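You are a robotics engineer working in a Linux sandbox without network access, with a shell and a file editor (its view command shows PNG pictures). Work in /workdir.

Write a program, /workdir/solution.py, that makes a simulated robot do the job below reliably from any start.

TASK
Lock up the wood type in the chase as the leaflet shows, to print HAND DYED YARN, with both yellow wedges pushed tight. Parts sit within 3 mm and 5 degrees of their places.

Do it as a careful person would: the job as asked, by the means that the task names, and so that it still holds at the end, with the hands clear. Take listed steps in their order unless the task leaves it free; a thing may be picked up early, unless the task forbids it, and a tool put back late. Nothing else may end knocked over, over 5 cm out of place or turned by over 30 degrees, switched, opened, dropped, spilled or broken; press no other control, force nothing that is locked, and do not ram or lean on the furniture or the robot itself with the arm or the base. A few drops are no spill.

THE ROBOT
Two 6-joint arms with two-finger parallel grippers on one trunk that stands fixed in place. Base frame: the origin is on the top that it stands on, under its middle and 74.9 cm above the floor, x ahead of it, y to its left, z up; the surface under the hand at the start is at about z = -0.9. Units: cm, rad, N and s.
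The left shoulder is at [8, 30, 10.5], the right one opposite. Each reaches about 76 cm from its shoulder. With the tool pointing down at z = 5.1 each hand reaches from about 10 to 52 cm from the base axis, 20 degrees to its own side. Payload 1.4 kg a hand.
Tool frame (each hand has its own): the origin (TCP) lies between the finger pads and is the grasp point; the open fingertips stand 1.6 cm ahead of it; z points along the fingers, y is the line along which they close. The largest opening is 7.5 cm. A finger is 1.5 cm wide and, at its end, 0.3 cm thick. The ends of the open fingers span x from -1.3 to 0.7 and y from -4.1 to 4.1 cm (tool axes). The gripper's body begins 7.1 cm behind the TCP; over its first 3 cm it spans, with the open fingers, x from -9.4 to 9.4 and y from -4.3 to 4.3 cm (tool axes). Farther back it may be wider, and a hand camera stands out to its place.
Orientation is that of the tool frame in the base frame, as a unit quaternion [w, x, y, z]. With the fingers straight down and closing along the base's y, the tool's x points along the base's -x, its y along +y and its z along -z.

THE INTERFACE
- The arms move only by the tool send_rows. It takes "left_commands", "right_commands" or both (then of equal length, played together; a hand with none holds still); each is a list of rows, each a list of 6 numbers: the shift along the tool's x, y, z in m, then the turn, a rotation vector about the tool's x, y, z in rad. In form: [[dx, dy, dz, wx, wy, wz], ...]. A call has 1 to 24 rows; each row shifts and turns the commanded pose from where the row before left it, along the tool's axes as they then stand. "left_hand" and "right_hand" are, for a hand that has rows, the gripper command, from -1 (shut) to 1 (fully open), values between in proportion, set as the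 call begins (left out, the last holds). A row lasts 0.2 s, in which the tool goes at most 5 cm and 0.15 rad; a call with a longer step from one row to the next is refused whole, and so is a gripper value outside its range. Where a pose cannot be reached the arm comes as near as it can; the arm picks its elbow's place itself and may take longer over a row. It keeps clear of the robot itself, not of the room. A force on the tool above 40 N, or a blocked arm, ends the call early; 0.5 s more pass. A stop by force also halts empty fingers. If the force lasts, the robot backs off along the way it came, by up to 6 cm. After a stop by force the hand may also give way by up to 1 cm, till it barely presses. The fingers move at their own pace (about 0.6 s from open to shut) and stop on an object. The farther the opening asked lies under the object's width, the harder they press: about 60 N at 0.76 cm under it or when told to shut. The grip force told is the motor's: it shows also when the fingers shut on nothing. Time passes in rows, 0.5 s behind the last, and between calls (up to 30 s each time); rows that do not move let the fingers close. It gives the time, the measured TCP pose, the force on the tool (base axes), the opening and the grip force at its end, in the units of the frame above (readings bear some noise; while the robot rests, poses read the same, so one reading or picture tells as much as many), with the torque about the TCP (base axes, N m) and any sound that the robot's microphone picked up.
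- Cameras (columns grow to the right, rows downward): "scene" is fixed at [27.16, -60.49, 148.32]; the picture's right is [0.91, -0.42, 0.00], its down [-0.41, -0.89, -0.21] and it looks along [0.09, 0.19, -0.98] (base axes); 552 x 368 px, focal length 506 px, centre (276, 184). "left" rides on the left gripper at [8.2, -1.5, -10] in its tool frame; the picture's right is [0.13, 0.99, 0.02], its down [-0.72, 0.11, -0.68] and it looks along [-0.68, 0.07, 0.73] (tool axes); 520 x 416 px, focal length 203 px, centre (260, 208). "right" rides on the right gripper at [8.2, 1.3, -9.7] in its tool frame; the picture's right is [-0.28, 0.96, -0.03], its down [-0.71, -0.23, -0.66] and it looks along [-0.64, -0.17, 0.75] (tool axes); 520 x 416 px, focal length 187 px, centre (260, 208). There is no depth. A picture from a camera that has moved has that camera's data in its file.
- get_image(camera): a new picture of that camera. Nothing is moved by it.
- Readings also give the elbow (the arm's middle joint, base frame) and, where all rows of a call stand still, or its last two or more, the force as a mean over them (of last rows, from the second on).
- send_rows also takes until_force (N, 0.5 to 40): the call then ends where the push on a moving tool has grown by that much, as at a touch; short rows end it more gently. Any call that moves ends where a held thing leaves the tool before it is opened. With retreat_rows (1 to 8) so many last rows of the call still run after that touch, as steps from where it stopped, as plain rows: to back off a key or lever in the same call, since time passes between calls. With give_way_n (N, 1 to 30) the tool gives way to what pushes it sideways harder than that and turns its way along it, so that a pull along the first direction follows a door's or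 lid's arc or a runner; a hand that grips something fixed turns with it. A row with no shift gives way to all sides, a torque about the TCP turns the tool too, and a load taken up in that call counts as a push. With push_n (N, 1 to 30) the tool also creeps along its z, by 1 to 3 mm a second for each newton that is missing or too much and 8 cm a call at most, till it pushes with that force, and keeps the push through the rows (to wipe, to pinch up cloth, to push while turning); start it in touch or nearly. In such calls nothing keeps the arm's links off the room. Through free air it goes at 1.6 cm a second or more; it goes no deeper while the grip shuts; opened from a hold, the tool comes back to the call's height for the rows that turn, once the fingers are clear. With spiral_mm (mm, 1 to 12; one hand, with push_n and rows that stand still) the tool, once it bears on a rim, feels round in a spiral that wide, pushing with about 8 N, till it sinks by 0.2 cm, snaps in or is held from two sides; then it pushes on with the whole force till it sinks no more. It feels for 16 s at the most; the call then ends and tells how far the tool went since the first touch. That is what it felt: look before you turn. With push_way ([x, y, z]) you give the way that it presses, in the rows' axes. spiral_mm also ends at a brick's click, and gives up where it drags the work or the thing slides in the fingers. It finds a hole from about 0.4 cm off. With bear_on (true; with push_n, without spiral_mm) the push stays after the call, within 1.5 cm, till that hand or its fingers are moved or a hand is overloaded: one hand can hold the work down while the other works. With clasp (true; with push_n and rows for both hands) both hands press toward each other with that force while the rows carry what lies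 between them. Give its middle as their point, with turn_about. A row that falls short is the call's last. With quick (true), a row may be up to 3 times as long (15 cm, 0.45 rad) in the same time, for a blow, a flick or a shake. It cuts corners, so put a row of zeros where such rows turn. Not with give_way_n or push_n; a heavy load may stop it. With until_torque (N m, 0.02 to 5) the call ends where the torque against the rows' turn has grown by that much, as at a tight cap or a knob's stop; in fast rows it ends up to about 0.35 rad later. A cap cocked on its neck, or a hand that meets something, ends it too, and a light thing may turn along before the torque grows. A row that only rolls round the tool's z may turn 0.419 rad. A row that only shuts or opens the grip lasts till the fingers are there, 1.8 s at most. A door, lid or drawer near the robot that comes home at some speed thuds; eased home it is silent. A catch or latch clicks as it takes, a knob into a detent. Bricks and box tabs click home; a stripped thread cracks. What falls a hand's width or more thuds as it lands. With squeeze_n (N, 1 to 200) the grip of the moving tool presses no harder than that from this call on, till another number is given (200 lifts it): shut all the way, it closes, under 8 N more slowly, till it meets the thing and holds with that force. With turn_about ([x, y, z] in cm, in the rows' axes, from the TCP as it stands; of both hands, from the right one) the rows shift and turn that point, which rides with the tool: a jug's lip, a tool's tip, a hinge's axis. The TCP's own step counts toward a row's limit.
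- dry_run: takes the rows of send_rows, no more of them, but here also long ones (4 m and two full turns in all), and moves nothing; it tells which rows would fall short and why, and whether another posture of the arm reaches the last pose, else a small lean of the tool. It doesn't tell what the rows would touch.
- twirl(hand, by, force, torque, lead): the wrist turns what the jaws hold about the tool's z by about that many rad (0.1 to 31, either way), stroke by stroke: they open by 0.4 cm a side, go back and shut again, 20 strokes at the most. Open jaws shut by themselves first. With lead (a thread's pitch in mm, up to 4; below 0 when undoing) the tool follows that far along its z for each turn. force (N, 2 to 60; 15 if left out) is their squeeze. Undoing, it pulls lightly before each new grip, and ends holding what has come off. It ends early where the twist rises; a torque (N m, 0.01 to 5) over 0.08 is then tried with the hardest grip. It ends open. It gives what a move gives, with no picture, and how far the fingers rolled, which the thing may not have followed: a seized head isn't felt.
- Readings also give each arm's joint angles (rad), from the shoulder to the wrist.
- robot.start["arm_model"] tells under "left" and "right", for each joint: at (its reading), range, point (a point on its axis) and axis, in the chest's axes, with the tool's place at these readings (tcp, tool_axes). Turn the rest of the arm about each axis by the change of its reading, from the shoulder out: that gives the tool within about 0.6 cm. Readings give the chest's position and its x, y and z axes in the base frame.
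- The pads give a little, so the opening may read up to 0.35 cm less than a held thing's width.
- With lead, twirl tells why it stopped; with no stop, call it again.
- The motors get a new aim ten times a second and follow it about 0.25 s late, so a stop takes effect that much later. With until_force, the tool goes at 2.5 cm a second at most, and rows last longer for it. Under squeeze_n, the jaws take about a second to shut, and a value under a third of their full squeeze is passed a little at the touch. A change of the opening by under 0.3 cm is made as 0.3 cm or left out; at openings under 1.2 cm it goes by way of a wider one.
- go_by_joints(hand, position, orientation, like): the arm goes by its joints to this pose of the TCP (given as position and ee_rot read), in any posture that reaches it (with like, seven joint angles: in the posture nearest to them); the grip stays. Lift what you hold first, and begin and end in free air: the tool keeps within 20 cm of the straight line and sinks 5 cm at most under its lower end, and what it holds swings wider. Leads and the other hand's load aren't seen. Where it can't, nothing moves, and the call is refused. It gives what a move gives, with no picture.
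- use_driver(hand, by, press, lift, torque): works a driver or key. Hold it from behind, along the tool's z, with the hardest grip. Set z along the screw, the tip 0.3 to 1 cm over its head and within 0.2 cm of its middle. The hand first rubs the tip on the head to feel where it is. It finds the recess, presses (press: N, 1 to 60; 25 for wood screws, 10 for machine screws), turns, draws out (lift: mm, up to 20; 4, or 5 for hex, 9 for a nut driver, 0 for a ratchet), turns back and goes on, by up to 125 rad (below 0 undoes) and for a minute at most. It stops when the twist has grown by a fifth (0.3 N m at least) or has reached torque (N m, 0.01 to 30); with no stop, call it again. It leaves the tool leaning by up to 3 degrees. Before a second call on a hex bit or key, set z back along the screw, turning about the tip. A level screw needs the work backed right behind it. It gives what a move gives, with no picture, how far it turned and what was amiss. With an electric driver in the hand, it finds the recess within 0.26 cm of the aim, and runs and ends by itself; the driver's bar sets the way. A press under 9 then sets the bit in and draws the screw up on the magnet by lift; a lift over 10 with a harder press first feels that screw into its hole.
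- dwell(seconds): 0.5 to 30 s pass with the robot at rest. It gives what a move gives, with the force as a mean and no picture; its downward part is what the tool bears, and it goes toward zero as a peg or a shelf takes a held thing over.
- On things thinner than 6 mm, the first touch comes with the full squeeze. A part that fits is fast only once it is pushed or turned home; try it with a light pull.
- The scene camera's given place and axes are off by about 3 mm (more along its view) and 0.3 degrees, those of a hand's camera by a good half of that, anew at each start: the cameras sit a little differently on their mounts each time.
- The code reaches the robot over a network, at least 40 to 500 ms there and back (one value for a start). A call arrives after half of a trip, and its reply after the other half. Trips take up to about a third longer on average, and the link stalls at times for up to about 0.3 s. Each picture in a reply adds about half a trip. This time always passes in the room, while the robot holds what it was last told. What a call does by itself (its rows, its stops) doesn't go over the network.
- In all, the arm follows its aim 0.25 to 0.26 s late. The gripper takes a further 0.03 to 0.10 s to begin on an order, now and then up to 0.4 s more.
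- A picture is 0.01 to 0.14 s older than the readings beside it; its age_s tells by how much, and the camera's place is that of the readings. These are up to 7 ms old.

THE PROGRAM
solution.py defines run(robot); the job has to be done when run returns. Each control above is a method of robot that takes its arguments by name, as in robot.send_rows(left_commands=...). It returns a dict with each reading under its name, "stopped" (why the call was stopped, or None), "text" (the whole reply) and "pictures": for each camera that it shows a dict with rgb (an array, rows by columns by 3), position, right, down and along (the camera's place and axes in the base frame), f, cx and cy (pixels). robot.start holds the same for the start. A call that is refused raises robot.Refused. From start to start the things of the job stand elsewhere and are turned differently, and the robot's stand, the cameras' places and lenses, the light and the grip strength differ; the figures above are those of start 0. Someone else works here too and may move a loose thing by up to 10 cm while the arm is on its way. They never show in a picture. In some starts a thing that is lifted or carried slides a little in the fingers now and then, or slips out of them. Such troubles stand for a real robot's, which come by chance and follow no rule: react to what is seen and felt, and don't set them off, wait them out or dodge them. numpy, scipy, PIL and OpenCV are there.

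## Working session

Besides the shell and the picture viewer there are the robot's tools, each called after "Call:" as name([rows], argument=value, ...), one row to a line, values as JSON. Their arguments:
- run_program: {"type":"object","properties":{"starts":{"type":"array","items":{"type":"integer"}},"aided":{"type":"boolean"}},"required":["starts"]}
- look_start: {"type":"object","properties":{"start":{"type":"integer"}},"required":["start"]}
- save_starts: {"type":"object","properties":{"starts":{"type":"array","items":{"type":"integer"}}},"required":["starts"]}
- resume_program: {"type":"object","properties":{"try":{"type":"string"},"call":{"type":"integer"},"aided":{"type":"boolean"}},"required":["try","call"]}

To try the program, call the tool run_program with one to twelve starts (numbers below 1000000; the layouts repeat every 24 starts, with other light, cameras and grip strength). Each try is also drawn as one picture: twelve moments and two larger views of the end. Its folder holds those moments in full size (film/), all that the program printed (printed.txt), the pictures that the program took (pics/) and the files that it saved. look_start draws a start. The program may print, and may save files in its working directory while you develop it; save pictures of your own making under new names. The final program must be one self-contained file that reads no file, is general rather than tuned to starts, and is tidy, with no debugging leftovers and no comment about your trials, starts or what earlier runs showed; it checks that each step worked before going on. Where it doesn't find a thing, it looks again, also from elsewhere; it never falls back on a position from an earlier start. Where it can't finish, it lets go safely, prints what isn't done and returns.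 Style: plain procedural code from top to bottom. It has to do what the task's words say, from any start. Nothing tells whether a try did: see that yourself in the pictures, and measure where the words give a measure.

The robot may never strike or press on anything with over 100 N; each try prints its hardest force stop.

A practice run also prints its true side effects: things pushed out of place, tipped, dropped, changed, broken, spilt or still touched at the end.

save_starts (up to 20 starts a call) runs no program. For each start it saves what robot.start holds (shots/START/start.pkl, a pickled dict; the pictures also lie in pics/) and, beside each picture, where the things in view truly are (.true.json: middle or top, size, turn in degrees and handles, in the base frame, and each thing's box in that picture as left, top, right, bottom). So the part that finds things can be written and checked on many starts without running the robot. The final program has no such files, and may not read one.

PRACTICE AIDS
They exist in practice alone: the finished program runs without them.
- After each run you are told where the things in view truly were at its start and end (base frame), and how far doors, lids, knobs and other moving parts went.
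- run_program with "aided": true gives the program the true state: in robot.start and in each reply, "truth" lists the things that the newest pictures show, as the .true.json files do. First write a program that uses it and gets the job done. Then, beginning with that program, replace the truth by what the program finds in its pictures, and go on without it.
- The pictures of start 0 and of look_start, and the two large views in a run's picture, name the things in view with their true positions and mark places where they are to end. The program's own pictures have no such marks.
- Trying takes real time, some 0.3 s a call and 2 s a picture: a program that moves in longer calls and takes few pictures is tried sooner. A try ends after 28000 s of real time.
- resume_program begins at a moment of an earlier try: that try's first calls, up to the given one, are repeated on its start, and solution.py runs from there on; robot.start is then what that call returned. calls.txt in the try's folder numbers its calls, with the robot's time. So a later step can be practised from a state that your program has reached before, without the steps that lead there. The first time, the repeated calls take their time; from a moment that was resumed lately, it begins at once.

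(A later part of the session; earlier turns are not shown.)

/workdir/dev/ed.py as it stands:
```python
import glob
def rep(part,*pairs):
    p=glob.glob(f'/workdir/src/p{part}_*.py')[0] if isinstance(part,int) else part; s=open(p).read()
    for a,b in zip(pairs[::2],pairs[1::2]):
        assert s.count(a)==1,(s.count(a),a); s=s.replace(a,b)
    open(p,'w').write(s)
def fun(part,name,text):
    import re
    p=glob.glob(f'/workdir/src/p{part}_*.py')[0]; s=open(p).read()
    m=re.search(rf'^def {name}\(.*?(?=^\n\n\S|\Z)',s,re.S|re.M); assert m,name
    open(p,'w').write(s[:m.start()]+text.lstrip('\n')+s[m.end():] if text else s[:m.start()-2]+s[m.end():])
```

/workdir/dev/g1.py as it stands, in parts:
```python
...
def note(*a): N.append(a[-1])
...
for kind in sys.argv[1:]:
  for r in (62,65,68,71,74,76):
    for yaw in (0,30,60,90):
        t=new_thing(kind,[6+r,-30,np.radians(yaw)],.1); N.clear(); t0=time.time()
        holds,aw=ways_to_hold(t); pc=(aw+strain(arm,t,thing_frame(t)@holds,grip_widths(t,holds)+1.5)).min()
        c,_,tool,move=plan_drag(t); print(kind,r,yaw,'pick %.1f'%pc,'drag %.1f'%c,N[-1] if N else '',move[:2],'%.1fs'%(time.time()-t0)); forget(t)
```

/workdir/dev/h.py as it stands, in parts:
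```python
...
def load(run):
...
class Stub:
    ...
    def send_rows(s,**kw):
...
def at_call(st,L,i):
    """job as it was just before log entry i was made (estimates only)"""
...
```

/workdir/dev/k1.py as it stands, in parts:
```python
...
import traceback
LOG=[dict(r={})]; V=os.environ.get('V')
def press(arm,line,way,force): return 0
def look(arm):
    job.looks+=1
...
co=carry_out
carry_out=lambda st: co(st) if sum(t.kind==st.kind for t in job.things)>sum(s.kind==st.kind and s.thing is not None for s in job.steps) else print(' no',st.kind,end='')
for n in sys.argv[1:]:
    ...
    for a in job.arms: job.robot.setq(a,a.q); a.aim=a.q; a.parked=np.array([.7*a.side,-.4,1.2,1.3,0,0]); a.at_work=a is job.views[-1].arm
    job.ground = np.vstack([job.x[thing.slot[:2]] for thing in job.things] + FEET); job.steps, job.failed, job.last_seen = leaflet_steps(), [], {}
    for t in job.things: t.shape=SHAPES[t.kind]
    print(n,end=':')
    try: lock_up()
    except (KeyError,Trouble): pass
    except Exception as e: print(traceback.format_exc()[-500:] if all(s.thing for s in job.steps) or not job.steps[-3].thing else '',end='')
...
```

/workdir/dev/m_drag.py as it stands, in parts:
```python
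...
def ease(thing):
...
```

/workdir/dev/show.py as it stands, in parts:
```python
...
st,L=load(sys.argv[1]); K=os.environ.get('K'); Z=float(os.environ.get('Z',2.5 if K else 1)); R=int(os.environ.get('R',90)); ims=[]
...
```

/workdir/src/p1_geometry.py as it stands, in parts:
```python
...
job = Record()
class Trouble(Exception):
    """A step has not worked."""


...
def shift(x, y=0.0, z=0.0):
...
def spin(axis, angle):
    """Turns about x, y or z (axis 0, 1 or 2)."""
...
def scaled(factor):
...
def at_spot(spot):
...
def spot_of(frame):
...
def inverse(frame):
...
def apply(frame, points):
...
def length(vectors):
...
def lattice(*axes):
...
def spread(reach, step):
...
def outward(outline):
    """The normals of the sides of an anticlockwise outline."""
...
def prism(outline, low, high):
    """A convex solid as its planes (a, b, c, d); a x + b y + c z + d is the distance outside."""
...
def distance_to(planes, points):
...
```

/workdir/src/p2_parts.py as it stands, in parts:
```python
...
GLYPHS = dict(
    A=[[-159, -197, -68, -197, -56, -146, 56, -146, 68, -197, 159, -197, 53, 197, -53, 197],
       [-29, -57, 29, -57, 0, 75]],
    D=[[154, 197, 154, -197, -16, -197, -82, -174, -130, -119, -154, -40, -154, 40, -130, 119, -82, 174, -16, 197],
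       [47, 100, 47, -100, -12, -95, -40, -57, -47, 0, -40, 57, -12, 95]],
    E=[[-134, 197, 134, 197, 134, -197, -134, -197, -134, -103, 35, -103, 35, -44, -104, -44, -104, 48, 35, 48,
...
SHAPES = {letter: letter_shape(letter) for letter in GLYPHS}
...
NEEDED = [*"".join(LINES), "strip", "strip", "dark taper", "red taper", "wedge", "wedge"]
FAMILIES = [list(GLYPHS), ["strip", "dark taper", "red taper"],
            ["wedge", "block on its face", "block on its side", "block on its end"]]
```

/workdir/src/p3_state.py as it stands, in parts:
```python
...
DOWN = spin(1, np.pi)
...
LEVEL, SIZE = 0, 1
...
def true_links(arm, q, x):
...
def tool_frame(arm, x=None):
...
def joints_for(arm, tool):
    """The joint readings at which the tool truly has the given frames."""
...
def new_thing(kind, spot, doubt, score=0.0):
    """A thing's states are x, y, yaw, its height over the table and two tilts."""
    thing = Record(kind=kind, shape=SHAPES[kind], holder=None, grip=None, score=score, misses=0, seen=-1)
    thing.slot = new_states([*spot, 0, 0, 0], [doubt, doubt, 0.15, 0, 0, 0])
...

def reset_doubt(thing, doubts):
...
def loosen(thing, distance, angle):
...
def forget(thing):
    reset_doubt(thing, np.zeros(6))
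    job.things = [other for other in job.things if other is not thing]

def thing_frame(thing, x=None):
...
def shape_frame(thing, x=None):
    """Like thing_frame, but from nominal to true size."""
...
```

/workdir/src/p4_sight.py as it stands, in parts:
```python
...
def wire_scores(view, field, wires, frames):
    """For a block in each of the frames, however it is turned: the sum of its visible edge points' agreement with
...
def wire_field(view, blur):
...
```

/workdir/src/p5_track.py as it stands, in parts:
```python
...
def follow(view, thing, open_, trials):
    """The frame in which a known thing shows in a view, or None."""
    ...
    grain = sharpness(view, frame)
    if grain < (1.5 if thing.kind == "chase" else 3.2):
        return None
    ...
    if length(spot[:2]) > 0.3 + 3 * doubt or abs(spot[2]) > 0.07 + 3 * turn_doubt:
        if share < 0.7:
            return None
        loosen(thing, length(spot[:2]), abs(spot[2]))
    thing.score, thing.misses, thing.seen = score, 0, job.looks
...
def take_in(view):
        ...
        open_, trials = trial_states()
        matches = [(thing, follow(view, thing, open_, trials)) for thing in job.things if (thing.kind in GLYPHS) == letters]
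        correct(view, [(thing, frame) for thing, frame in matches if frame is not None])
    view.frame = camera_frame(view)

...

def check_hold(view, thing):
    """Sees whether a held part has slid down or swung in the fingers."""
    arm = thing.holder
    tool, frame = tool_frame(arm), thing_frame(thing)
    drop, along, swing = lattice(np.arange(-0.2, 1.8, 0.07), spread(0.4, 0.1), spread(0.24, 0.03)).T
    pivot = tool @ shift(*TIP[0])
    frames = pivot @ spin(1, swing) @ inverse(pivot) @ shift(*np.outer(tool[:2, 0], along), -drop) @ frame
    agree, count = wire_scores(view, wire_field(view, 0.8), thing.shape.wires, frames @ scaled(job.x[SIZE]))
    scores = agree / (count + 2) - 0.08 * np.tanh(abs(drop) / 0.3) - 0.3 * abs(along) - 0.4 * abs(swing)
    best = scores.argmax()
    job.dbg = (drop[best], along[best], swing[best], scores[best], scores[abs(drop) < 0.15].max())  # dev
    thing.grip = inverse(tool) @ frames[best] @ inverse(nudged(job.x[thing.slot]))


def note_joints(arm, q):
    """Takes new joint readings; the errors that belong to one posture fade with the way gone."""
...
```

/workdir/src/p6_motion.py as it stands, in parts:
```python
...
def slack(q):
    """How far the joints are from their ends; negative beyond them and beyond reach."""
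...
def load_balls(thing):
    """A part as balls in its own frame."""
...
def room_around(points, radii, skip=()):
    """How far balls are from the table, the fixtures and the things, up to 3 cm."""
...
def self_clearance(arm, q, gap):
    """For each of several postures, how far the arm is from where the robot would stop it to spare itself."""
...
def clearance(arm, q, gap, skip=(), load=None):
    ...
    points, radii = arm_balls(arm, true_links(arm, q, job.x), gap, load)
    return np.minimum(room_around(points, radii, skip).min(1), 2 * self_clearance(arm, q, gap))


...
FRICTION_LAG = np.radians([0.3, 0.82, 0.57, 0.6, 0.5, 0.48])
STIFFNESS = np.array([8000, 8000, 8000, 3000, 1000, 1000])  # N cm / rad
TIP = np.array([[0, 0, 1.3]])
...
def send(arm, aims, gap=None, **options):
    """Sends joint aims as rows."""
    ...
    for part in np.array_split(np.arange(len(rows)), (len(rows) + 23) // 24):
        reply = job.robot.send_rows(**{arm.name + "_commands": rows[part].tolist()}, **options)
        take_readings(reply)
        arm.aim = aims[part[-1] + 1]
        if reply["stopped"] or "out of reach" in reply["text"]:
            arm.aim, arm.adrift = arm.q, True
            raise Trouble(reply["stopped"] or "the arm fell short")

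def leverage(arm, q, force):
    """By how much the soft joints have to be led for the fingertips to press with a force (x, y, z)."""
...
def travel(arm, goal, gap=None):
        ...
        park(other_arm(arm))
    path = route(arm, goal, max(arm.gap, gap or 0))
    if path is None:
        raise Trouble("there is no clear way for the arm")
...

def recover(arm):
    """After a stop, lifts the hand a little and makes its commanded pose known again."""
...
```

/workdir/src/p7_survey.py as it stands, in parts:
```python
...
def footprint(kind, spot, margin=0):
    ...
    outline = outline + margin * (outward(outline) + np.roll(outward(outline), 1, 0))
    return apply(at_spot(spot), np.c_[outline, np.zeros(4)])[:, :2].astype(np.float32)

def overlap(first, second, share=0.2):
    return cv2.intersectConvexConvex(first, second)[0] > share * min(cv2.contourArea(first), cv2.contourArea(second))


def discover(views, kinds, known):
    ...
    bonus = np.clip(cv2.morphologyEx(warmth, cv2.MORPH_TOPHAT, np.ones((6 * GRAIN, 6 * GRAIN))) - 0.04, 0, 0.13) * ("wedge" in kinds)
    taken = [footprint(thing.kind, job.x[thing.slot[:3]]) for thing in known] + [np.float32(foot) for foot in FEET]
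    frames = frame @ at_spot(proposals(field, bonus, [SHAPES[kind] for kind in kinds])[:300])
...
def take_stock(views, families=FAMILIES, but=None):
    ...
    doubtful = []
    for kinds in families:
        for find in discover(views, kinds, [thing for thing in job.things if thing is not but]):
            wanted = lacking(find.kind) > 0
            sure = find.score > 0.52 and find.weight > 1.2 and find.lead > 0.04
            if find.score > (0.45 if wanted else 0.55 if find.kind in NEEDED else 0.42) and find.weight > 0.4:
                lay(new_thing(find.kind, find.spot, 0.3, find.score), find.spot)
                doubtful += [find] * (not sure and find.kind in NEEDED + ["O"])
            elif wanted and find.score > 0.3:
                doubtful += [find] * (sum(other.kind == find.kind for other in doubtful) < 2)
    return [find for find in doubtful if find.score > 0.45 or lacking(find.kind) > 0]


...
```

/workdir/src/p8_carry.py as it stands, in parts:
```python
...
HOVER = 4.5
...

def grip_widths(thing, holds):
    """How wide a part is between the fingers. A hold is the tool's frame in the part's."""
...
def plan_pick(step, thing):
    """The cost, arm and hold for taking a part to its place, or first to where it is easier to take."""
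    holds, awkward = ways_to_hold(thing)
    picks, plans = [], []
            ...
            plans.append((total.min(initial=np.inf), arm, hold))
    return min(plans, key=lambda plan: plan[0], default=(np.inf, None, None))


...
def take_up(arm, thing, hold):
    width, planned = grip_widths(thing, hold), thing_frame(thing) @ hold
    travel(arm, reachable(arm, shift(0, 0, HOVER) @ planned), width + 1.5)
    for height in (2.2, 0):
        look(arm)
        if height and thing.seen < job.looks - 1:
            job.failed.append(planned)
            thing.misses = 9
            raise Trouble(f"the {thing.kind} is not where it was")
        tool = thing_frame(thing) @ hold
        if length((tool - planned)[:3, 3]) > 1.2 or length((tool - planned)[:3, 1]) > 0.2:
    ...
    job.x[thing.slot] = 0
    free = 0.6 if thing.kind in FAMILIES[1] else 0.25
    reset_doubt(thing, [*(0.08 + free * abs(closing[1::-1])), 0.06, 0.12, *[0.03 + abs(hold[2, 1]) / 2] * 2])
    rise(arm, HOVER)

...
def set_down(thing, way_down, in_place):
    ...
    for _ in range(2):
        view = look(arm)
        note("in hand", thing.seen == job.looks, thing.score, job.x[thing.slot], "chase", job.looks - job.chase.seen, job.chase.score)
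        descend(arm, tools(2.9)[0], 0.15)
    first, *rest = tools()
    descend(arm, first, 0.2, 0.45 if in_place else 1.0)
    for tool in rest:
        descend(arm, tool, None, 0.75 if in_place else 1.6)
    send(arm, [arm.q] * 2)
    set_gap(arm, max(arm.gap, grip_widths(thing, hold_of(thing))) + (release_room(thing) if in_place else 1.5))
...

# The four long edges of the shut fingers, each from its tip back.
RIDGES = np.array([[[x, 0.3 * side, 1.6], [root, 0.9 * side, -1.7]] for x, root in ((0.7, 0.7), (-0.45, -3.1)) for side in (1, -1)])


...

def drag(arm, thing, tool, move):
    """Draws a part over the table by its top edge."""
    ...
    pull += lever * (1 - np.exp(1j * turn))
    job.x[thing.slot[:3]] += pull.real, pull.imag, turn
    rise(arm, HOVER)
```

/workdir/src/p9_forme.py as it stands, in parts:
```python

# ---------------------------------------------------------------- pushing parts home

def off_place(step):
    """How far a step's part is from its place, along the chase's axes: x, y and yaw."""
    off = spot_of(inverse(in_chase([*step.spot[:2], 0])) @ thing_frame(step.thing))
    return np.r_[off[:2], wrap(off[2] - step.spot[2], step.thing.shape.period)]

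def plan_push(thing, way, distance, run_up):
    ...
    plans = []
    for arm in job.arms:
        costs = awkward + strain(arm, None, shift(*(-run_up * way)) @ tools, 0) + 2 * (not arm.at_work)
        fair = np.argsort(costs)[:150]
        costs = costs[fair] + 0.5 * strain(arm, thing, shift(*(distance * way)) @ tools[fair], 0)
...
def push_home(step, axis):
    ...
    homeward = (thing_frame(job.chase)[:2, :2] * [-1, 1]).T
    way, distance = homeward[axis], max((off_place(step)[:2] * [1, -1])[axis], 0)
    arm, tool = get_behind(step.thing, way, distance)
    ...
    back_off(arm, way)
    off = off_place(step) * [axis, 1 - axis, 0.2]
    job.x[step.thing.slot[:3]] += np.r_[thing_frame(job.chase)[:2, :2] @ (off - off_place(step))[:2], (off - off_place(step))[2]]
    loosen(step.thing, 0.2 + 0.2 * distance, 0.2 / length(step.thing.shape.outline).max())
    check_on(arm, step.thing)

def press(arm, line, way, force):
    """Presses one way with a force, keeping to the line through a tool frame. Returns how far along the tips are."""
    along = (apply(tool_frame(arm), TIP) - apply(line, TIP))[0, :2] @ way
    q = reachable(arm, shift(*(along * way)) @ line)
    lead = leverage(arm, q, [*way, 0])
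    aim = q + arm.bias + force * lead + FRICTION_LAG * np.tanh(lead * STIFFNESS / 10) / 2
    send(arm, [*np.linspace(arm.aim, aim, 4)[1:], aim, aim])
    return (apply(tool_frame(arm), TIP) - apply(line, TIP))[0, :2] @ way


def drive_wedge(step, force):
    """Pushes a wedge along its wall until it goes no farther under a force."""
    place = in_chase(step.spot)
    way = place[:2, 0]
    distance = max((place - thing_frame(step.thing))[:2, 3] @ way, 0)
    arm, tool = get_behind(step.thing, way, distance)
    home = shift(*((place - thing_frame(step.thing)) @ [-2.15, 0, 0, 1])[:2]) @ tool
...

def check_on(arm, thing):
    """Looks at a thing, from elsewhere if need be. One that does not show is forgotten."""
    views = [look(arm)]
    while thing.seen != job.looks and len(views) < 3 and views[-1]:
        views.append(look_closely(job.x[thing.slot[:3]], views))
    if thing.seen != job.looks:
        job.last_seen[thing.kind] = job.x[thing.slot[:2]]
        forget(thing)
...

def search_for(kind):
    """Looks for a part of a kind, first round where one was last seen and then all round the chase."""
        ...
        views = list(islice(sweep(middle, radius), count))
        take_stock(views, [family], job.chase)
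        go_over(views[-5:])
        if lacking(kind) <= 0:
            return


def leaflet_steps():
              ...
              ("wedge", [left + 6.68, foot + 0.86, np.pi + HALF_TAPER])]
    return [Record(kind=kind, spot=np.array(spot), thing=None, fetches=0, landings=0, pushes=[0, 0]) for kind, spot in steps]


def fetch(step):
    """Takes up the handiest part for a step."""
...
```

View /workdir/v/cu.png

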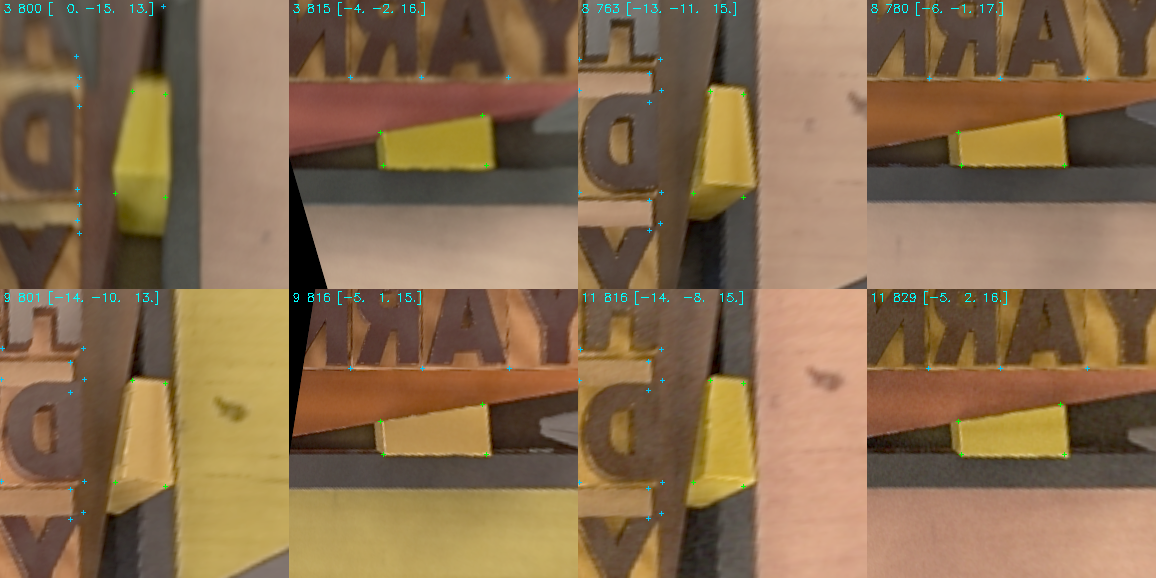

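```bash
cd /workdir && cat > dev/w2.py <<'E'
exec(open('dev/h.py').read())
run=sys.argv[1]; st,L=load(run); N={int(l.split()[0]):l.split()[2] for l in open(f'runs/{run}/notes.txt') if ' press ' in l}; S=leaflet_steps()
for i in range(int(sys.argv[2]),int(sys.argv[3])):
    l=L[i]
    if l['name']!='send_rows': print(i+1,'look',end='; '); continue
    at_call(st,L,i+1); job.chase=[t for t in job.things if t.kind=='chase'][0]; arm=job.arms['right_commands' in l['kw']]; C=inverse(in_chase([0,0,0])); T=C@tool_frame(arm)
    print(i+1,N.get(i+1,''),apply(T,np.array([[0,0,1.6]]))[0],(C[:3,:3]@l['r'][arm.name+'_wrist_force']).round(),end='\n')
print(T[:3,:3].T)
E
python dev/w2.py 018_start8 747 763 | sed 's/  */ /g'; python dev/w2.py 018_start3 786 800 | sed 's/  */ /g'; grep -n press runs/018_start8/notes.txt | head -4 | cut -c1-30; K=wedge Z=3 R=50 C=4 N=1 python dev/show.py 018_start8 cu 716 752 763 769
```

```text
748 [ 7.14 -1.45 2.85] [1. 2. 1.]
749 [ 7. -1.48 3.02] [-1. -2. -0.]
750 [ 7.09 -1.35 0.78] [-1. -2. -1.]
751 [ 7.01 -1.29 0.81] [ 0. -3. 2.]
752 3 [ 6.97 -1.31 0.8 ] [ 1. 0. -0.]
753 5 [ 7.01 -1.13 0.98] [ 1. -1. -1.]
754 7 [ 7. -1.12 0.98] [ 0. -3. -1.]
755 9 [ 7.01 -1. 1.07] [-0. -4. -1.]
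756 11 [ 7.01 -0.92 1.14] [-1. -5. -2.]
757 12 [ 7. -0.71 1.38] [-0. -7. -1.]
758 12 [ 6.81 -0.61 1.59] [-0. -7. -1.]
759 [ 6.6 -0.86 1.28] [ 1. -1. 1.]
760 [ 6.63 -1.1 5.79] [-1. 0. 0.]
761 look; 762 [ 3.5 -7.17 3.14] [-1. -0. 1.]
763 look; [[-1. -0.09 -0. ]
 [-0.09 0.98 0.17]
 [-0.01 0.17 -0.98]]
787 [ 7.68 -1.66 3.2 ] [-1. -1. 1.]
788 [ 7.35 -1.84 0.7 ] [ 0. -0. -1.]
789 [ 7.59 -1.67 0.89] [3. 1. 0.]
790 [ 7.35 -1.36 0.8 ] [-0. -1. 1.]
791 3 [ 7.33 -1.24 0.83] [ 3. -0. 1.]
792 5 [ 7.29 -1.1 0.8 ] [ 3. -2. -1.]
793 7 [ 7.35 -1. 0.88] [ 2. -5. 0.]
794 9 [ 7.42 -0.88 0.89] [ 0. -6. -1.]
795 11 [ 7.4 -0.74 1.01] [ 0. -8. 0.]
796 12 [ 7.37 -0.42 1.29] [-0. -9. -1.]
797 12 [ 6.78 -0.39 1.32] [ -1. -10. 0.]
798 [ 6.62 -0.62 1.45] [-3. -1. -1.]
799 [ 6.43 -0.97 5.82] [-2. -0. 0.]
800 look; [[-0.07 -0.9 -0.43]
 [-1. 0.06 0.04]
 [-0.01 0.43 -0.9 ]]
350:696 press 3 -0.05 [-0.   -
351:697 press 3 -0.03 [ 0.06 -
368:740 press 3 -3.00 [-0.44 -
369:741 press 3 -2.12 [-0.49 -
```

View /workdir/v/cu.png

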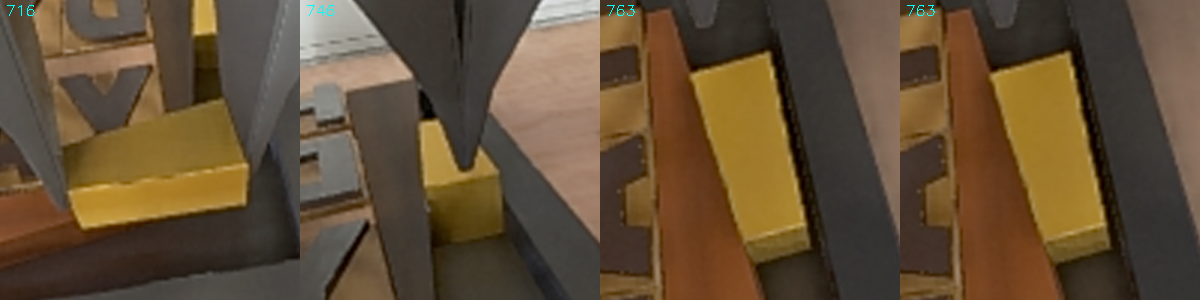

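```bash
cd /workdir && cat > /tmp/e.py <<'E'
exec(open('dev/ed.py').read())
rep(1,'''    """A step has not worked."""
''','''    """A move has not worked; it may be tried again."""


class GiveUp(Exception):
    """The job cannot be finished."""
''')
# A, D
rep(5,'''(1.5 if thing.kind == "chase" else 3.2)''','''(2.5 if thing.kind == "chase" else 3.2)''',
'''        if share < 0.7:
            return None
''','''        if share < 0.7 or grain < 5 or score < 0.55:
            thing.misses += grain > 5 and share > 0.75
            return None
''',
'''        matches = [(thing, follow(view, thing, open_, trials)) for thing in job.things if (thing.kind in GLYPHS) == letters]
''','''        matches = [(thing, follow(view, thing, open_, trials)) for thing in job.things
                   if (thing.kind in GLYPHS) == letters and not thing.holder]
''')
fun(5,'check_hold','''
def check_hold(view, thing):
    """Sees whether a held part has slid down in the fingers."""
    tool, frame = tool_frame(thing.holder), thing_frame(thing)
    drop, along, swing = lattice(np.arange(-0.5, 1.8, 0.07), spread(0.3, 0.1), spread(0.24, 0.03)).T
    pivot = tool @ shift(*TIP[0])
    frames = pivot @ spin(1, swing) @ inverse(pivot) @ shift(*np.outer(tool[:2, 0], along), -drop) @ frame
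    agree, count = wire_scores(view, wire_field(view, 0.8), thing.shape.wires, frames @ scaled(job.x[SIZE]))
    scores = agree / (count + 2) - 0.08 * np.tanh(abs(drop) / 0.3) - 0.3 * abs(along) - 0.4 * abs(swing)
    held = apply(inverse(frames) @ tool, TIP)[:, 0, 2] < thing.shape.top * job.x[SIZE] + 0.4
    slid = drop[np.where(held, scores, -9).argmax()]
    note("slid", slid, scores.max(), scores[abs(drop) < 0.15].max())
    if abs(slid) > 0.35:
        thing.grip = inverse(tool) @ shift(0, 0, -slid) @ frame
''')
# H, I
rep(6,'''np.minimum(room_around(points, radii, skip).min(1), 2 * self_clearance(arm, q, gap))''',
'''np.minimum(room_around(points, radii, skip).min(1),
                      np.interp(self_clearance(arm, q, gap), [-9, -2, -1.6, 0, 0.3, 1.5], [-18, -1, 0.1, 0.25, 0.55, 3]))''',
'''        reply = job.robot.send_rows(**{arm.name + "_commands": rows[part].tolist()}, **options)
''','''        try:
            reply = job.robot.send_rows(**{arm.name + "_commands": rows[part].tolist()}, **options)
        except job.robot.Refused as refusal:
            raise Trouble(f"a move was refused: {refusal}") from None
''',
'''            arm.aim, arm.adrift = arm.q, True
''','''            job.failed.append(true_links(arm, aims[-1], job.x)[3])
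            arm.aim, arm.adrift = arm.q, True
''',
'''    path = route(arm, goal, max(arm.gap, gap or 0))
''','''    path = route(arm, goal, max(arm.gap, gap or 0)) if slack(goal) >= 0 else None
''')
rep(7,'''    return cv2.intersectConvexConvex(first, second)[0] > share * min(cv2.contourArea(first), cv2.contourArea(second))
''','''    """Whether more than a share of one of two four-sided outlines lies in the other."""
    if (first.min(0) > second.max(0)).any() or (second.min(0) > first.max(0)).any():
        return False
    u, v = lattice(*[np.linspace(0.04, 0.96, 13)] * 2).T
    blend = np.c_[(1 - u) * (1 - v), u * (1 - v), u * v, (1 - u) * v]
    return any((((blend @ a)[:, None] - b) * outward(b) @ [1, 1] < 0).all(1).mean() > share
               for a, b in ((first, second), (second, first)))
''','''+ [np.float32(foot) for foot in FEET]''','''+ FEET + job.phantoms''','''[:, :2].astype(np.float32)''','''[:, :2]''',
'''0.55 if find.kind in NEEDED else 0.42)''','''0.55 if find.kind in NEEDED else 0.37 if find.kind in GLYPHS else 0.45)''',
'''            elif wanted and find.score > 0.3:
                doubtful += [find] * (sum(other.kind == find.kind for other in doubtful) < 2)
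    return [find for find in doubtful if find.score > 0.45 or lacking(find.kind) > 0]
''','''            elif find.score > (0.3 if wanted else 0.4):
                faint.append(find)
        doubtful += faint[:2 * sum(lacking(kind) for kind in kinds if lacking(kind) > 0)]
    return sorted(doubtful, key=lambda find: -find.score)
''','''    for kinds in families:
        for find''','''    for kinds in families:
        faint = []
        for find''','''find.score > 0.52 and find.weight''','''find.score > 0.55 and find.weight''',
'''job.steps, job.failed, job.last_seen = leaflet_steps(), [], {}''','''job.steps, job.failed, job.phantoms, job.last_seen = leaflet_steps(), [], [], {}''',
'''    for arm in job.arms:
        park(arm)
    scenes.append''','''    park_both()
    scenes.append''')
rep(6,'''def recover(arm):''','''def park_both():
    for arm in sorted(job.arms, key=lambda arm: not arm.at_work):
        for _ in range(3):
            try:
                recover(arm)
                park(arm)
                break
            except Trouble:
                continue


def recover(arm):''')
rep(8,'''        job.failed.append(planned)
        set_gap(arm, max(arm.gap, width) + 1)
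''','''        job.failed.append(planned)
        thing.empty_grips += arm.gap < 0.4
        set_gap(arm, max(arm.gap, width) + 1)
''',
'''    travel(arm, reachable(arm, shift(0, 0, HOVER) @ planned), width + 1.5)
''','''    gaps = np.minimum(width + np.array([3, 2.2, 1.5]), 7.4)
    costs = strain(arm, thing, np.array([planned] * 3), gaps + [0.8, 0.6, 0]) + [0, 0.2, 0.6]
    travel(arm, reachable(arm, shift(0, 0, HOVER) @ planned), gaps[costs.argmin()])
''',
'''    free = 0.6 if thing.kind in FAMILIES[1] else 0.25
    reset_doubt(thing, [*(0.08 + free * abs(closing[1::-1])), 0.06, 0.12, *[0.03 + abs(hold[2, 1]) / 2] * 2])
''','''    reset_doubt(thing, np.zeros(6))
''',
'''        view = look(arm)
        note("in hand", thing.seen == job.looks, thing.score, job.x[thing.slot], "chase", job.looks - job.chase.seen, job.chase.score)
        descend(arm, tools(2.9)[0], 0.15)
    first, *rest = tools()
    descend(arm, first, 0.2, 0.45 if in_place else 1.0)
    for tool in rest:
        descend(arm, tool, None, 0.75 if in_place else 1.6)
''','''        check_hold(look(arm), thing)
        descend(arm, tools(2.9)[0], 0.15)
    if in_place and max(other.seen for other in forme()) < job.looks - 2:
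        job.chase.misses = 9
        raise Trouble("the chase does not show")
    first, *rest = tools()
    descend(arm, first, 0.2 if in_place else None, 0.45 if in_place else 1.6)
    for tool in rest:
        descend(arm, tool, None, 0.75 if in_place else 2.2)
''',
'''def grip_widths(''','''def forme():
    """The chase and what lies in it."""
    return [job.chase] + [thing for thing in job.things if job.x[thing.slot[3]]]


def grip_widths(''',
'''# The four long edges of the shut fingers, each from its tip back.
RIDGES = np.array([[[x, 0.3 * side, 1.6], [root, 0.9 * side, -1.7]] for x, root in ((0.7, 0.7), (-0.45, -3.1)) for side in (1, -1)])
''','''SHUT_CORNERS = np.vstack([lattice([-0.45, 0.7], [-0.28, 0.28], [1.55]), lattice([-3.1, 0.7], [-0.9, 0.9], [-1.7])])
''')
fun(8,'plan_drag','''
def remoteness(points):
    """How far points on the table are from where an arm can work at ease."""
    reach = abs(cdist(points[:, :2], [arm.base[:2, 3] for arm in job.arms]) - 41).min(1)
    room = np.min([distance_to(planes, points + [0, 0, 2]) for planes in job.fixtures], 0)
    return np.maximum(reach - 19, 0) + np.maximum(8 - room, 0)


def hook_costs(arm, thing, choices):
    """For each choice of how to hook the shut fingers over a part's top edge: the cost, tool frame and move."""
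    around, beyond, slant, far, yaw, lean, roll = choices.T
    frame, top, rows = thing_frame(thing), thing.shape.top * job.x[SIZE], np.arange(len(choices))
    outline, side, share = footprint(thing.kind, spot_of(frame)), around.astype(int), around % 1
    edges, inward = (np.roll(outline, -1, 0) - outline)[side], np.arctan2(*-outward(outline)[side].T[::-1])
    hooks = shift(*(outline[side] + edges * share[:, None]).T, frame[2, 3] + top) @ spin(2, inward)
    out, ways, walls = (frame - arm.base)[:2, 3], spin(2, inward + slant)[:, :3, 0], prism(outline, 0, 1)[:4]
    tools = spin(2, np.arctan2(out[1], out[0]) + yaw - inward) @ spin(1, -lean) @ spin(2, roll) @ DOWN
    corners = apply(tools, SHUT_CORNERS)
    inside = corners[..., :1] - corners[rows, corners[..., 2].argmin(1), None, :1] - beyond[:, None, None]
    tip, other = lattice(range(4), range(8)).astype(int).T
    rises = (corners[:, other] - corners[:, tip]) / np.maximum(inside[:, other] - inside[:, tip], 1e-3)
    crossings = corners[:, tip] - rises * inside[:, tip]
    lowest = rows, np.where((inside[:, tip] < 0) & (inside[:, other] > 0), crossings, 99)[..., 2].argmin(1)
    tools, slope, moves = hooks @ shift(*-crossings[lowest].T) @ tools, rises[lowest][:, 2], ways * far[:, None]
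    footing = (-(hooks[:, :, 3] @ walls.T - 0.01) / np.maximum(ways @ walls[:, :3].T, 1e-6)).min(1) / top
    gain = remoteness(frame[None, :3, 3]) - remoteness(frame[:3, 3] + moves)
    costs = (np.interp(footing, [0.6, 1, 1.3], [6, 1, 0], np.inf) + np.interp(beyond, [0.3, 0.9], [2, 0])
             + np.interp(length(edges) * (0.5 - abs(share - 0.5)), [0.3, 0.6, 1.2], [4, 1, 0], np.inf)
             + np.interp(slope * np.cos(slant), [0.1, 0.25, 0.4], [5, 1, 0], np.inf) + tried_before(tools)
             + np.interp(slope, [0.55, 1], [0, 4], None, np.inf) + np.interp(gain, [-6, 0, 2, 6], [20, 6, 2.5, 0]))
    return np.where(slack(joints_for(arm, tools)) > 0.03, costs, np.inf), tools, moves


def plan_drag(thing):
    """For a part that is hard to grip where it lies: the cost, the arm, the frame of its fingers hooked over
    the part, and the move that makes the part easier to take."""
    low, high = np.array([[0, 0.3, -1.1, 2, -0.7, 0, -2.1], [3.999, 1.2, 1.1, 6, 0.7, 1.25, 2.1]])
    rim = apply(thing_frame(thing), load_balls(thing)[:, :3]) + [0, 0, 0.8]
    plans = []
    for arm in job.arms:
        choices = job.chance.uniform(low, high, (30000, 7))
        for stray in (0.12, 0.06, 0.03, 0):
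            costs, tools, moves = hook_costs(arm, thing, choices)
            fair = np.argsort(costs)[:1500]
            costs, tools, moves = costs[fair], tools[fair], moves[fair]
            room = room_around(rim + np.linspace(moves / 4, moves, 4)[:, :, None], 0.4, [thing]).min(2)
            costs += (np.interp(room.min(0), [-1, 0, 0.8], [12, 1.5, 0]) + np.interp(room[-1], [0, 2], [1.5, 0])
                      + strain(arm, thing, tools, 0) + strain(arm, thing, shift(*moves.T) @ tools, 0))
            plans.append((costs.min(), arm, tools[costs.argmin()], moves[costs.argmin()]))
            best = choices[fair[np.argsort(costs)[:40]]]
            choices = np.clip(job.chance.normal(np.tile(best, (100, 1)), stray * (high - low)), low, high)
        note("drag plan", arm.name, costs.min(), best[0]) if np.isfinite(costs.min()) else 0
    return min(plans, key=lambda plan: plan[0])
''')
rep(8,'''    """The cost, arm and hold for taking a part to its place, or first to where it is easier to take."""
''','''    """The cost, arm and hold for taking a part to its place, or first to where it is easier to take, and how
    awkward its easiest grip is."""
''','''    return min(plans, key=lambda plan: plan[0], default=(np.inf, None, None))
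''','''    easiest = min((cost for _, _, cost in picks), default=np.inf)
    return *min(plans, key=lambda plan: plan[0], default=(np.inf, None, None)), easiest
''')
fun(9,'press','''
def press(arm, line, way, force):
    """Presses the fingertips with a force (x, y, z), keeping them on the line that runs one way through a tool
    frame. Returns how far along it they are."""
    off = (apply(tool_frame(arm), TIP) - apply(line, TIP))[0]
    astray = off - (off @ way) * way
    q = reachable(arm, shift(*(off - astray)) @ line)
    lead = leverage(arm, q, force - 0.25 * length(force) * np.tanh(astray / 0.5))
    aim = q + arm.bias + lead + FRICTION_LAG * np.tanh(lead * STIFFNESS / length(force) / 10) / 2
    send(arm, [*np.linspace(arm.aim, aim, 4)[1:], aim])
    return (apply(tool_frame(arm), TIP) - apply(line, TIP))[0] @ way


def relax(arm):
    send(arm, np.linspace(arm.aim, arm.q, 5)[1:])
''')
fun(9,'drive_wedge','''
def drive_wedge(step):
    """Pushes a wedge along its wall until it goes no farther under the step's force, bearing down on it so that
    it does not climb."""
    place, wedge = in_chase(step.spot), step.thing
    way = place[:3, 0]
    arm, tool = get_behind(wedge, way[:2], max((place - thing_frame(wedge))[:3, 3] @ way, 0))
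    home = shift(*((place - thing_frame(wedge)) @ [-2.15, 0, 0, 1])[:2]) @ tool
    glide(arm, [tool, shift(*(0.4 * way)) @ home], 0.4)
    for force in [*np.arange(3, step.force, 2.5), step.force]:
        along = press(arm, home, way, force * (way - [0, 0, 0.4]))
        note("press", force, along, apply(inverse(place) @ tool_frame(arm), TIP)[0], place[:3, :3].T @ LOG[-1]["r"][arm.name + "_wrist_force"])
        if along > 0.9:
            break
    relax(arm)
    glide(arm, shift(*((along - 0.9) * way)) @ home, 0.4)
    rise(arm, HOVER)
    job.x[wedge.slot[:3]] = spot_of(shift(*(min(along, 0) * way)) @ place)
    reset_doubt(wedge, [0.3, 0.3, 0.04, 0.12, 0.01, 0.04])
    may_have_slid(way * (0.1 + max(along, 0)) * step.force / TIGHT)
    check_on(arm, wedge, 1 + (step.force == TIGHT))


def may_have_slid(move):
    """Allows for the whole forme having been pushed along or turned."""
    for share, turn in ((1, 0), (0, length(move) / 20)):
        change = np.zeros(len(job.x))
        for thing in forme():
            x, y = job.x[thing.slot[:2]] - job.x[job.chase.slot[:2]]
            change[thing.slot[:3]] = share * move + turn * np.array([-y, x, 1])
        job.cov += np.outer(change, change)


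def end_lifts(wedge):
    """How far a wedge's two ends stand above the chase's floor."""
    return apply(inverse(in_chase([0, 0, 0])) @ thing_frame(wedge), lattice([-2.15, 2.15], [0], [0]))[:, 2]


def tamp(wedge):
    """Presses down a wedge that has climbed."""
    top = apply(shape_frame(wedge), lattice([-1, 1], [0], [wedge.shape.top]))[end_lifts(wedge).argmax()]
    yaw, tilt = lattice(spread(3, 0.25), spread(0.6, 0.1)).T
    tools = shift(*top) @ spin(2, yaw) @ DOWN @ spin(1, tilt) @ shift(0, 0, -1.6)
    costs = np.array([strain(arm, wedge, tools, 0) + 3 * abs(tilt) + (not arm.at_work) for arm in job.arms])
    if np.isinf(costs.min()):
        raise Trouble("the wedge's top cannot be reached")
    arm, tool, down = job.arms[costs.min(1).argmin()], tools[costs.min(0).argmin()], np.array([0, 0, -1.0])
    travel(arm, reachable(arm, shift(0, 0, 2.5) @ tool), 0)
    descend(arm, shift(0, 0, 0.5) @ tool, 0.15)
    for force in (3, 8, 14, 20):
        press(arm, tool, down, force * down)
    relax(arm)
    rise(arm, HOVER)
    lay(wedge, job.x[wedge.slot[:3]])
''')
rep(9,'''# ---------------------------------------------------------------- pushing parts home
''','''# ---------------------------------------------------------------- pushing parts home

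SNUG, TIGHT = 4, 16  # the forces on the wedges

''','''def check_on(arm, thing):
    """Looks at a thing, from elsewhere if need be. One that does not show is forgotten."""
    views = [look(arm)]
    while thing.seen != job.looks and len(views) < 3 and views[-1]:
        views.append(look_closely(job.x[thing.slot[:3]], views))
    if thing.seen != job.looks:
''','''def check_on(arm, thing, count=1):
    """Looks at a part so many times, and from elsewhere if need be. One that does not show is forgotten."""
    before, views = job.looks, [look(arm)]
    while len(views) < (count if thing.seen > before else 4) and views[-1]:
        views.append(look_closely(job.x[thing.slot[:3]], views))
    if thing.seen <= before:
''','''def search_for(kind):''','''def find_chase_again():
    """Looks for a chase that may have been moved, with what lies in it."""
    spot, before = job.x[job.chase.slot[:3]], job.looks
    views = list(islice(sweep(spot[:2], 20), 4))
    if job.chase.seen <= before:
        move = at_spot(find_chase([soften(view) for view in views + [scene_view()]], spot, 12)) @ inverse(at_spot(spot))
        note("chase moved", spot_of(move @ at_spot(spot)) - spot)
        for thing in forme():
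            job.x[thing.slot[:3]] = spot_of(move @ thing_frame(thing))
            loosen(thing, 0.5, 0.05)
        go_over(views)
    job.chase.misses = 0


def search_for(kind):''','''        take_stock(views, [family], job.chase)
        go_over(views[-5:])
        if lacking(kind) <= 0:
            return
''','''        for find in take_stock(views, [family], job.chase)[:3] if views else []:
            if lacking(kind) > 0:
                for _ in range(2):
                    views += filter(None, [look_closely(find.spot, views)])
                take_stock(views[-3:], [family], job.chase)
        go_over(views[-5:])
        if lacking(kind) <= 0:
            return
''','''    return [Record(kind=kind, spot=np.array(spot), thing=None, fetches=0, landings=0, pushes=[0, 0]) for kind, spot in steps]
''','''    return [Record(kind=kind, spot=np.array(spot), thing=None, done=False, force=SNUG, fetches=0, drags=0, landings=0,
                   pushes=[0, 0]) for kind, spot in steps]
''')
s=open('src/p9_forme.py').read(); s=s[:s.index('def fetch(')]+'''def loose_parts(step):
    return [thing for thing in job.things if thing.kind == step.kind
            and not any(thing is other.thing for other in job.steps if other is not step)]


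def fetch(step):
    """Takes up the handiest part for a step, or first draws it to where it can be taken."""
    for _ in range(2):
        if not loose_parts(step):
            search_for(step.kind)
    if not loose_parts(step):
        raise GiveUp(f"no {step.kind} is to be seen")
    if any(near_place(step, thing) for thing in loose_parts(step)):
        return
    cost, arm, hold, easiest, thing = min(((*plan_pick(step, thing), thing) for thing in loose_parts(step)), key=lambda plan: plan[0])
    if np.isinf(cost) or easiest > 3.5 + step.drags and remoteness(thing_frame(thing)[None, :3, 3]) > 2:
        drag_cost, *plan = min(((*plan_drag(thing), thing) for thing in loose_parts(step)), key=lambda plan: plan[0])
        if drag_cost < (np.inf if np.isinf(cost) else easiest + 3):
            note("drag", step.kind, job.x[thing.slot[:3]], easiest, drag_cost, plan[2])
            step.drags += 1
            drag(*plan)
            return
    if np.isinf(cost):
        raise Trouble(f"the {step.kind} cannot be reached")
    note("fetch", step.kind, job.x[thing.slot[:3]], arm.name, cost, "at", hold[:3, 3], "z", hold[:3, 2], "y", hold[:3, 1])
    step.thing, step.fetches, step.landings, step.pushes = thing, step.fetches + 1, 0, [0, 0]
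    take_up(arm, thing, hold)


def near_place(step, thing):
    """Whether a part lies in the chase so that pushing will bring it to a step's place."""
    off = off_place(step, thing)
    return job.x[thing.slot[3]] and abs(off[2]) < 0.4 and length(off[:2]) < (7.5 if step.kind == "wedge" else 2.6)


def advance(step):
    """Does the next thing that a step needs. True when it needs nothing more."""
    if step.thing and step.thing.holder:
        arm = step.thing.holder
        deliver(step, step.thing)
        check_on(arm, step.thing)
        return False
    step.thing = next((thing for thing in loose_parts(step) if near_place(step, thing)), None)
    if step.thing is None:
        note("off", step.kind, "loose")
        fetch(step)
        return False
    off = off_place(step, step.thing)
    note("off", step.kind, off * [1, 1, 57.3], end_lifts(step.thing) if step.kind == "wedge" else "")
    if step.kind == "wedge":
        short = -off[:2] @ spin(2, step.spot[2])[:2, 0]
        if step.pushes[1] < 2 and end_lifts(step.thing).max() > 0.25:
            step.pushes = [0, step.pushes[1] + 1]
            tamp(step.thing)
        elif step.pushes[0] < (3 if short > (0.25 if step.force == TIGHT else 3) else 1):
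            drive_wedge(step)
            step.pushes[0] += 1
        else:
            return True
        return False
    gaps = off[:2] * [1, -1] + abs(off[2]) - np.interp(step.pushes, [0, 1, 3, 4], [0.15, 0.22, 0.35, 0.9])
    if gaps.max() > 0:
        step.pushes[gaps.argmax()] += 1
        push_home(step, gaps.argmax())
    return gaps.max() <= 0


def regroup(trouble):
    """After a trouble, gets the hands clear and checks on whatever is in doubt."""
    note("TROUBLE", trouble)
    for arm in job.arms:
        if arm.held and arm.gap < 0.4:
            thing = arm.held
            let_go(thing)
            loosen(thing, 1.5, 0.3)
            thing.misses = 9
        recover(arm)
        if tool_frame(arm)[2, 3] < job.x[LEVEL] + HOVER + 1:
            rise(arm, job.x[LEVEL] + HOVER + 2.5 - tool_frame(arm)[2, 3])
    if job.chase.misses > 2:
        find_chase_again()
    for thing in job.things:
        if thing.empty_grips > 1:
            job.phantoms.append(footprint(thing.kind, job.x[thing.slot[:3]]))
            forget(thing)
        elif thing.misses > 2 and thing is not job.chase and not any(arm.held for arm in job.arms):
            check_on(max(job.arms, key=lambda arm: arm.at_work), thing)


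def carry_out(step):
    trouble = None
    for _ in range(30):
        try:
            if trouble:
                regroup(trouble)
            trouble = None
            step.done = advance(step)
            if step.done:
                return
        except Trouble as new_trouble:
            trouble = new_trouble
    raise GiveUp(trouble or f"the {step.kind} will not go into its place")


def steps_to_do():
    """The steps that are not done, or whose part has since left its place."""
    return [step for step in job.steps
            if not (step.done and any(thing is step.thing for thing in job.things) and near_place(step, step.thing))]


def lock_up():
    """Puts the parts in, with the wedges snug, and then pushes the wedges tight."""
    for _ in range(2 * len(job.steps)):
        if steps_to_do():
            carry_out(steps_to_do()[0])
        elif job.steps[-1].force < TIGHT:
            for step in job.steps[-2:]:
                step.force, step.done, step.pushes = TIGHT, False, [0, 0]
    for step in job.steps:
        note("end", step.kind, off_place(step, step.thing) * [1, 1, 57.3], end_lifts(step.thing) if step.kind == "wedge" else "")


def put_aside(arm):
    """Sets down on the table what a hand still holds."""
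    for _ in range(4):
        try:
            regroup("the job is given up")
            if arm.held:
                frames, costs = free_frames(arm.held)
                frame = frames[(costs + strain(arm, arm.held, frames @ hold_of(arm.held), arm.gap + 1.5)).argmin()]
                set_down(arm.held, lambda hold: shift(0, 0, [0.5, -0.15]) @ frame, False)
            return
        except Trouble:
            continue


def run(robot):
    begin(robot)
    try:
        survey()
        lock_up()
    except GiveUp as reason:
        print("Giving up:", reason)
    for arm in job.arms:
        if arm.held:
            put_aside(arm)
    park_both()
    if steps_to_do():
        print("Not in place:", ", ".join(step.kind for step in steps_to_do()))
'''
open('src/p9_forme.py','w').write(s)
rep(9,'def off_place(step):\n    """How far a step\'s part is from its place,','def off_place(step, thing):\n    """How far a part is from a step\'s place,',
'0])) @ thing_frame(step.thing))','0])) @ thing_frame(thing))','step.thing.shape.period)]','thing.shape.period)]',
'max((off_place(step)[:2]','max((off_place(step, step.thing)[:2]',
'''    off = off_place(step) * [axis, 1 - axis, 0.2]
    job.x[step.thing.slot[:3]] += np.r_[thing_frame(job.chase)[:2, :2] @ (off - off_place(step))[:2], (off - off_place(step))[2]]
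''','''    closed = off_place(step, step.thing) * [1 - axis, axis, 0.8]
    job.x[step.thing.slot[:3]] -= thing_frame(job.chase)[:3, :3] @ closed
''')
rep(8,'def drag(arm, thing, tool, move):','def drag(arm, tool, move, thing):','''pull.real, pull.imag, turn
    rise(arm, HOVER)
''','''pull.real, pull.imag, turn
    rise(arm, HOVER)
    check_on(arm, thing)
''')
rep(3,'score=score, misses=0, seen=-1)','score=score, misses=0, seen=-1,\n                   empty_grips=0)')
rep('dev/k1.py','job.steps, job.failed, job.last_seen = leaflet_steps(), [], {}','job.steps, job.failed, job.phantoms, job.last_seen = leaflet_steps(), [], [], {}','t.shape=SHAPES[t.kind]','t.shape=SHAPES[t.kind]; t.empty_grips=0',
'def press(arm,line,way,force): return 0','def press(arm,line,way,force): return 0\ndef check_hold(*a): pass',"LOG=[dict(r={})]","LOG=[dict(r=dict(left_wrist_force=[0,0,0],right_wrist_force=[0,0,0]))]",
"else print(' no',st.kind,end='')","or st.thing else (print(' no',st.kind,end=''),setattr(job,'steps',[s for s in job.steps if s is not st]))","(KeyError,Trouble)","(KeyError,Trouble,GiveUp)")
E
python /tmp/e.py; sed -i 's/for r in (62,65,68,71,74,76)/for r in (72,76,77)/; s/for yaw in (0,30,60,90)/for yaw in (0,21,45,90)/' dev/g1.py; python dev/g1.py D | sed 's/  */ /g' & python dev/k1.py 2 7 29; wait
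```

```text
D 72 0 pick inf drag 1.2 [ 1.33 0.93 -0.01 5.88 0.37 1.05 1.41] [-5.88 0.07] 2.5s
D 72 21 pick inf drag 0.8 [ 1.52 1.12 -0.33 6. -0.4 1.07 -1.3 ] [-5.99 -0.25] 2.4s
D 72 45 pick inf drag 0.9 [ 1.36 0.95 -0.69 6. 0.01 1. 1.89] [-5.97 -0.58] 2.4s
D 72 90 pick inf drag 1.3 [ 0.52 0.94 0.03 6. -0.31 1.07 -1.45] [-6. -0.2] 2.3s
D 76 0 pick inf drag 2.2 [ 2.35 1.14 -0.77 5.65 -0.19 1.25 -1.29] [-3.93 -4.05] 1.9s
D 76 21 pick inf drag 2.7 [0.49 1.14 0.56 5.89 0.22 1.21 1.39] [-4.69 3.55] 2.0s
D 76 45 pick inf drag 2.6 [ 1.72 1.03 -0.17 5.39 -0.37 1.23 -1.27] [-4.39 -3.13] 1.9s
D 76 90 pick inf drag 2.3 [ 1.49 1.17 -0.83 5.79 -0.08 1.2 -1.26] [-4.26 -3.92] 1.9s
D 77 0 pick inf drag 2.8 [ 2.43 1.13 -0.7 5.69 -0.15 1.24 -1.27] [-3.67 -4.34] 1.6s
D 77 21 pick inf drag 3.9 [ 2.36 0.85 -0.83 5.6 -0.21 1.25 -1.1 ] [-2.52 -5. ] 1.7s
D 77 45 pick inf drag 6.5 [3.66 0.58 1.1 5.62 0.24 1.2 1.23] [-1.74 5.34] 1.7s
D 77 90 pick inf drag 2.8 [ 1.5 1.12 -0.71 4.7 -0.2 1.25 -1.31] [-3.06 -3.56] 1.7s
2: Dl0.2 Nl0.2 Al0.6 Hr0.9 strir0.6 Dl0.7 El0.7 Yl0.5 Dr7.2> Dr0.9 strir0.5 Nl1.0 Rl1.1 Al0.6 no Y darkr1.9(p4.7) red r3.7> red l1.4(p5.3) wedgr2.1 wedgr1.8(p2.3) calls 405 rows 4281 33s
7: Dr0.0 Nr0.0 Ar0.3 Hr0.0 strir1.4 Dr0.1 Er0.5 Yr0.3 DRAG DRAG DRAG DRAG Dr4.7 DRAG DRAG strir7.7> strir0.2 Nr0.0 Rr0.5 Ar4.4 Yr1.1 darkr1.5(p5.6) red r6.9> red r2.3(p6.7) wedgr6.0> wedgr1.4 no wedge calls 436 rows 4580 43s
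29: Dr0.5 Nr0.5 Ar0.3 DRAG Hr4.1 strir0.4 Dr0.9 Er1.9 Yr1.0 Dr5.5> Dr0.7 strir1.2 Nr0.6 Rr1.7 Ar4.7> Ar0.1 Yr1.0 darkr1.6(p5.2) red r2.1(p5.6) wedgr1.3 wedgr5.5> wedgr1.8(p2.8) calls 432 rows 4457 30s
```

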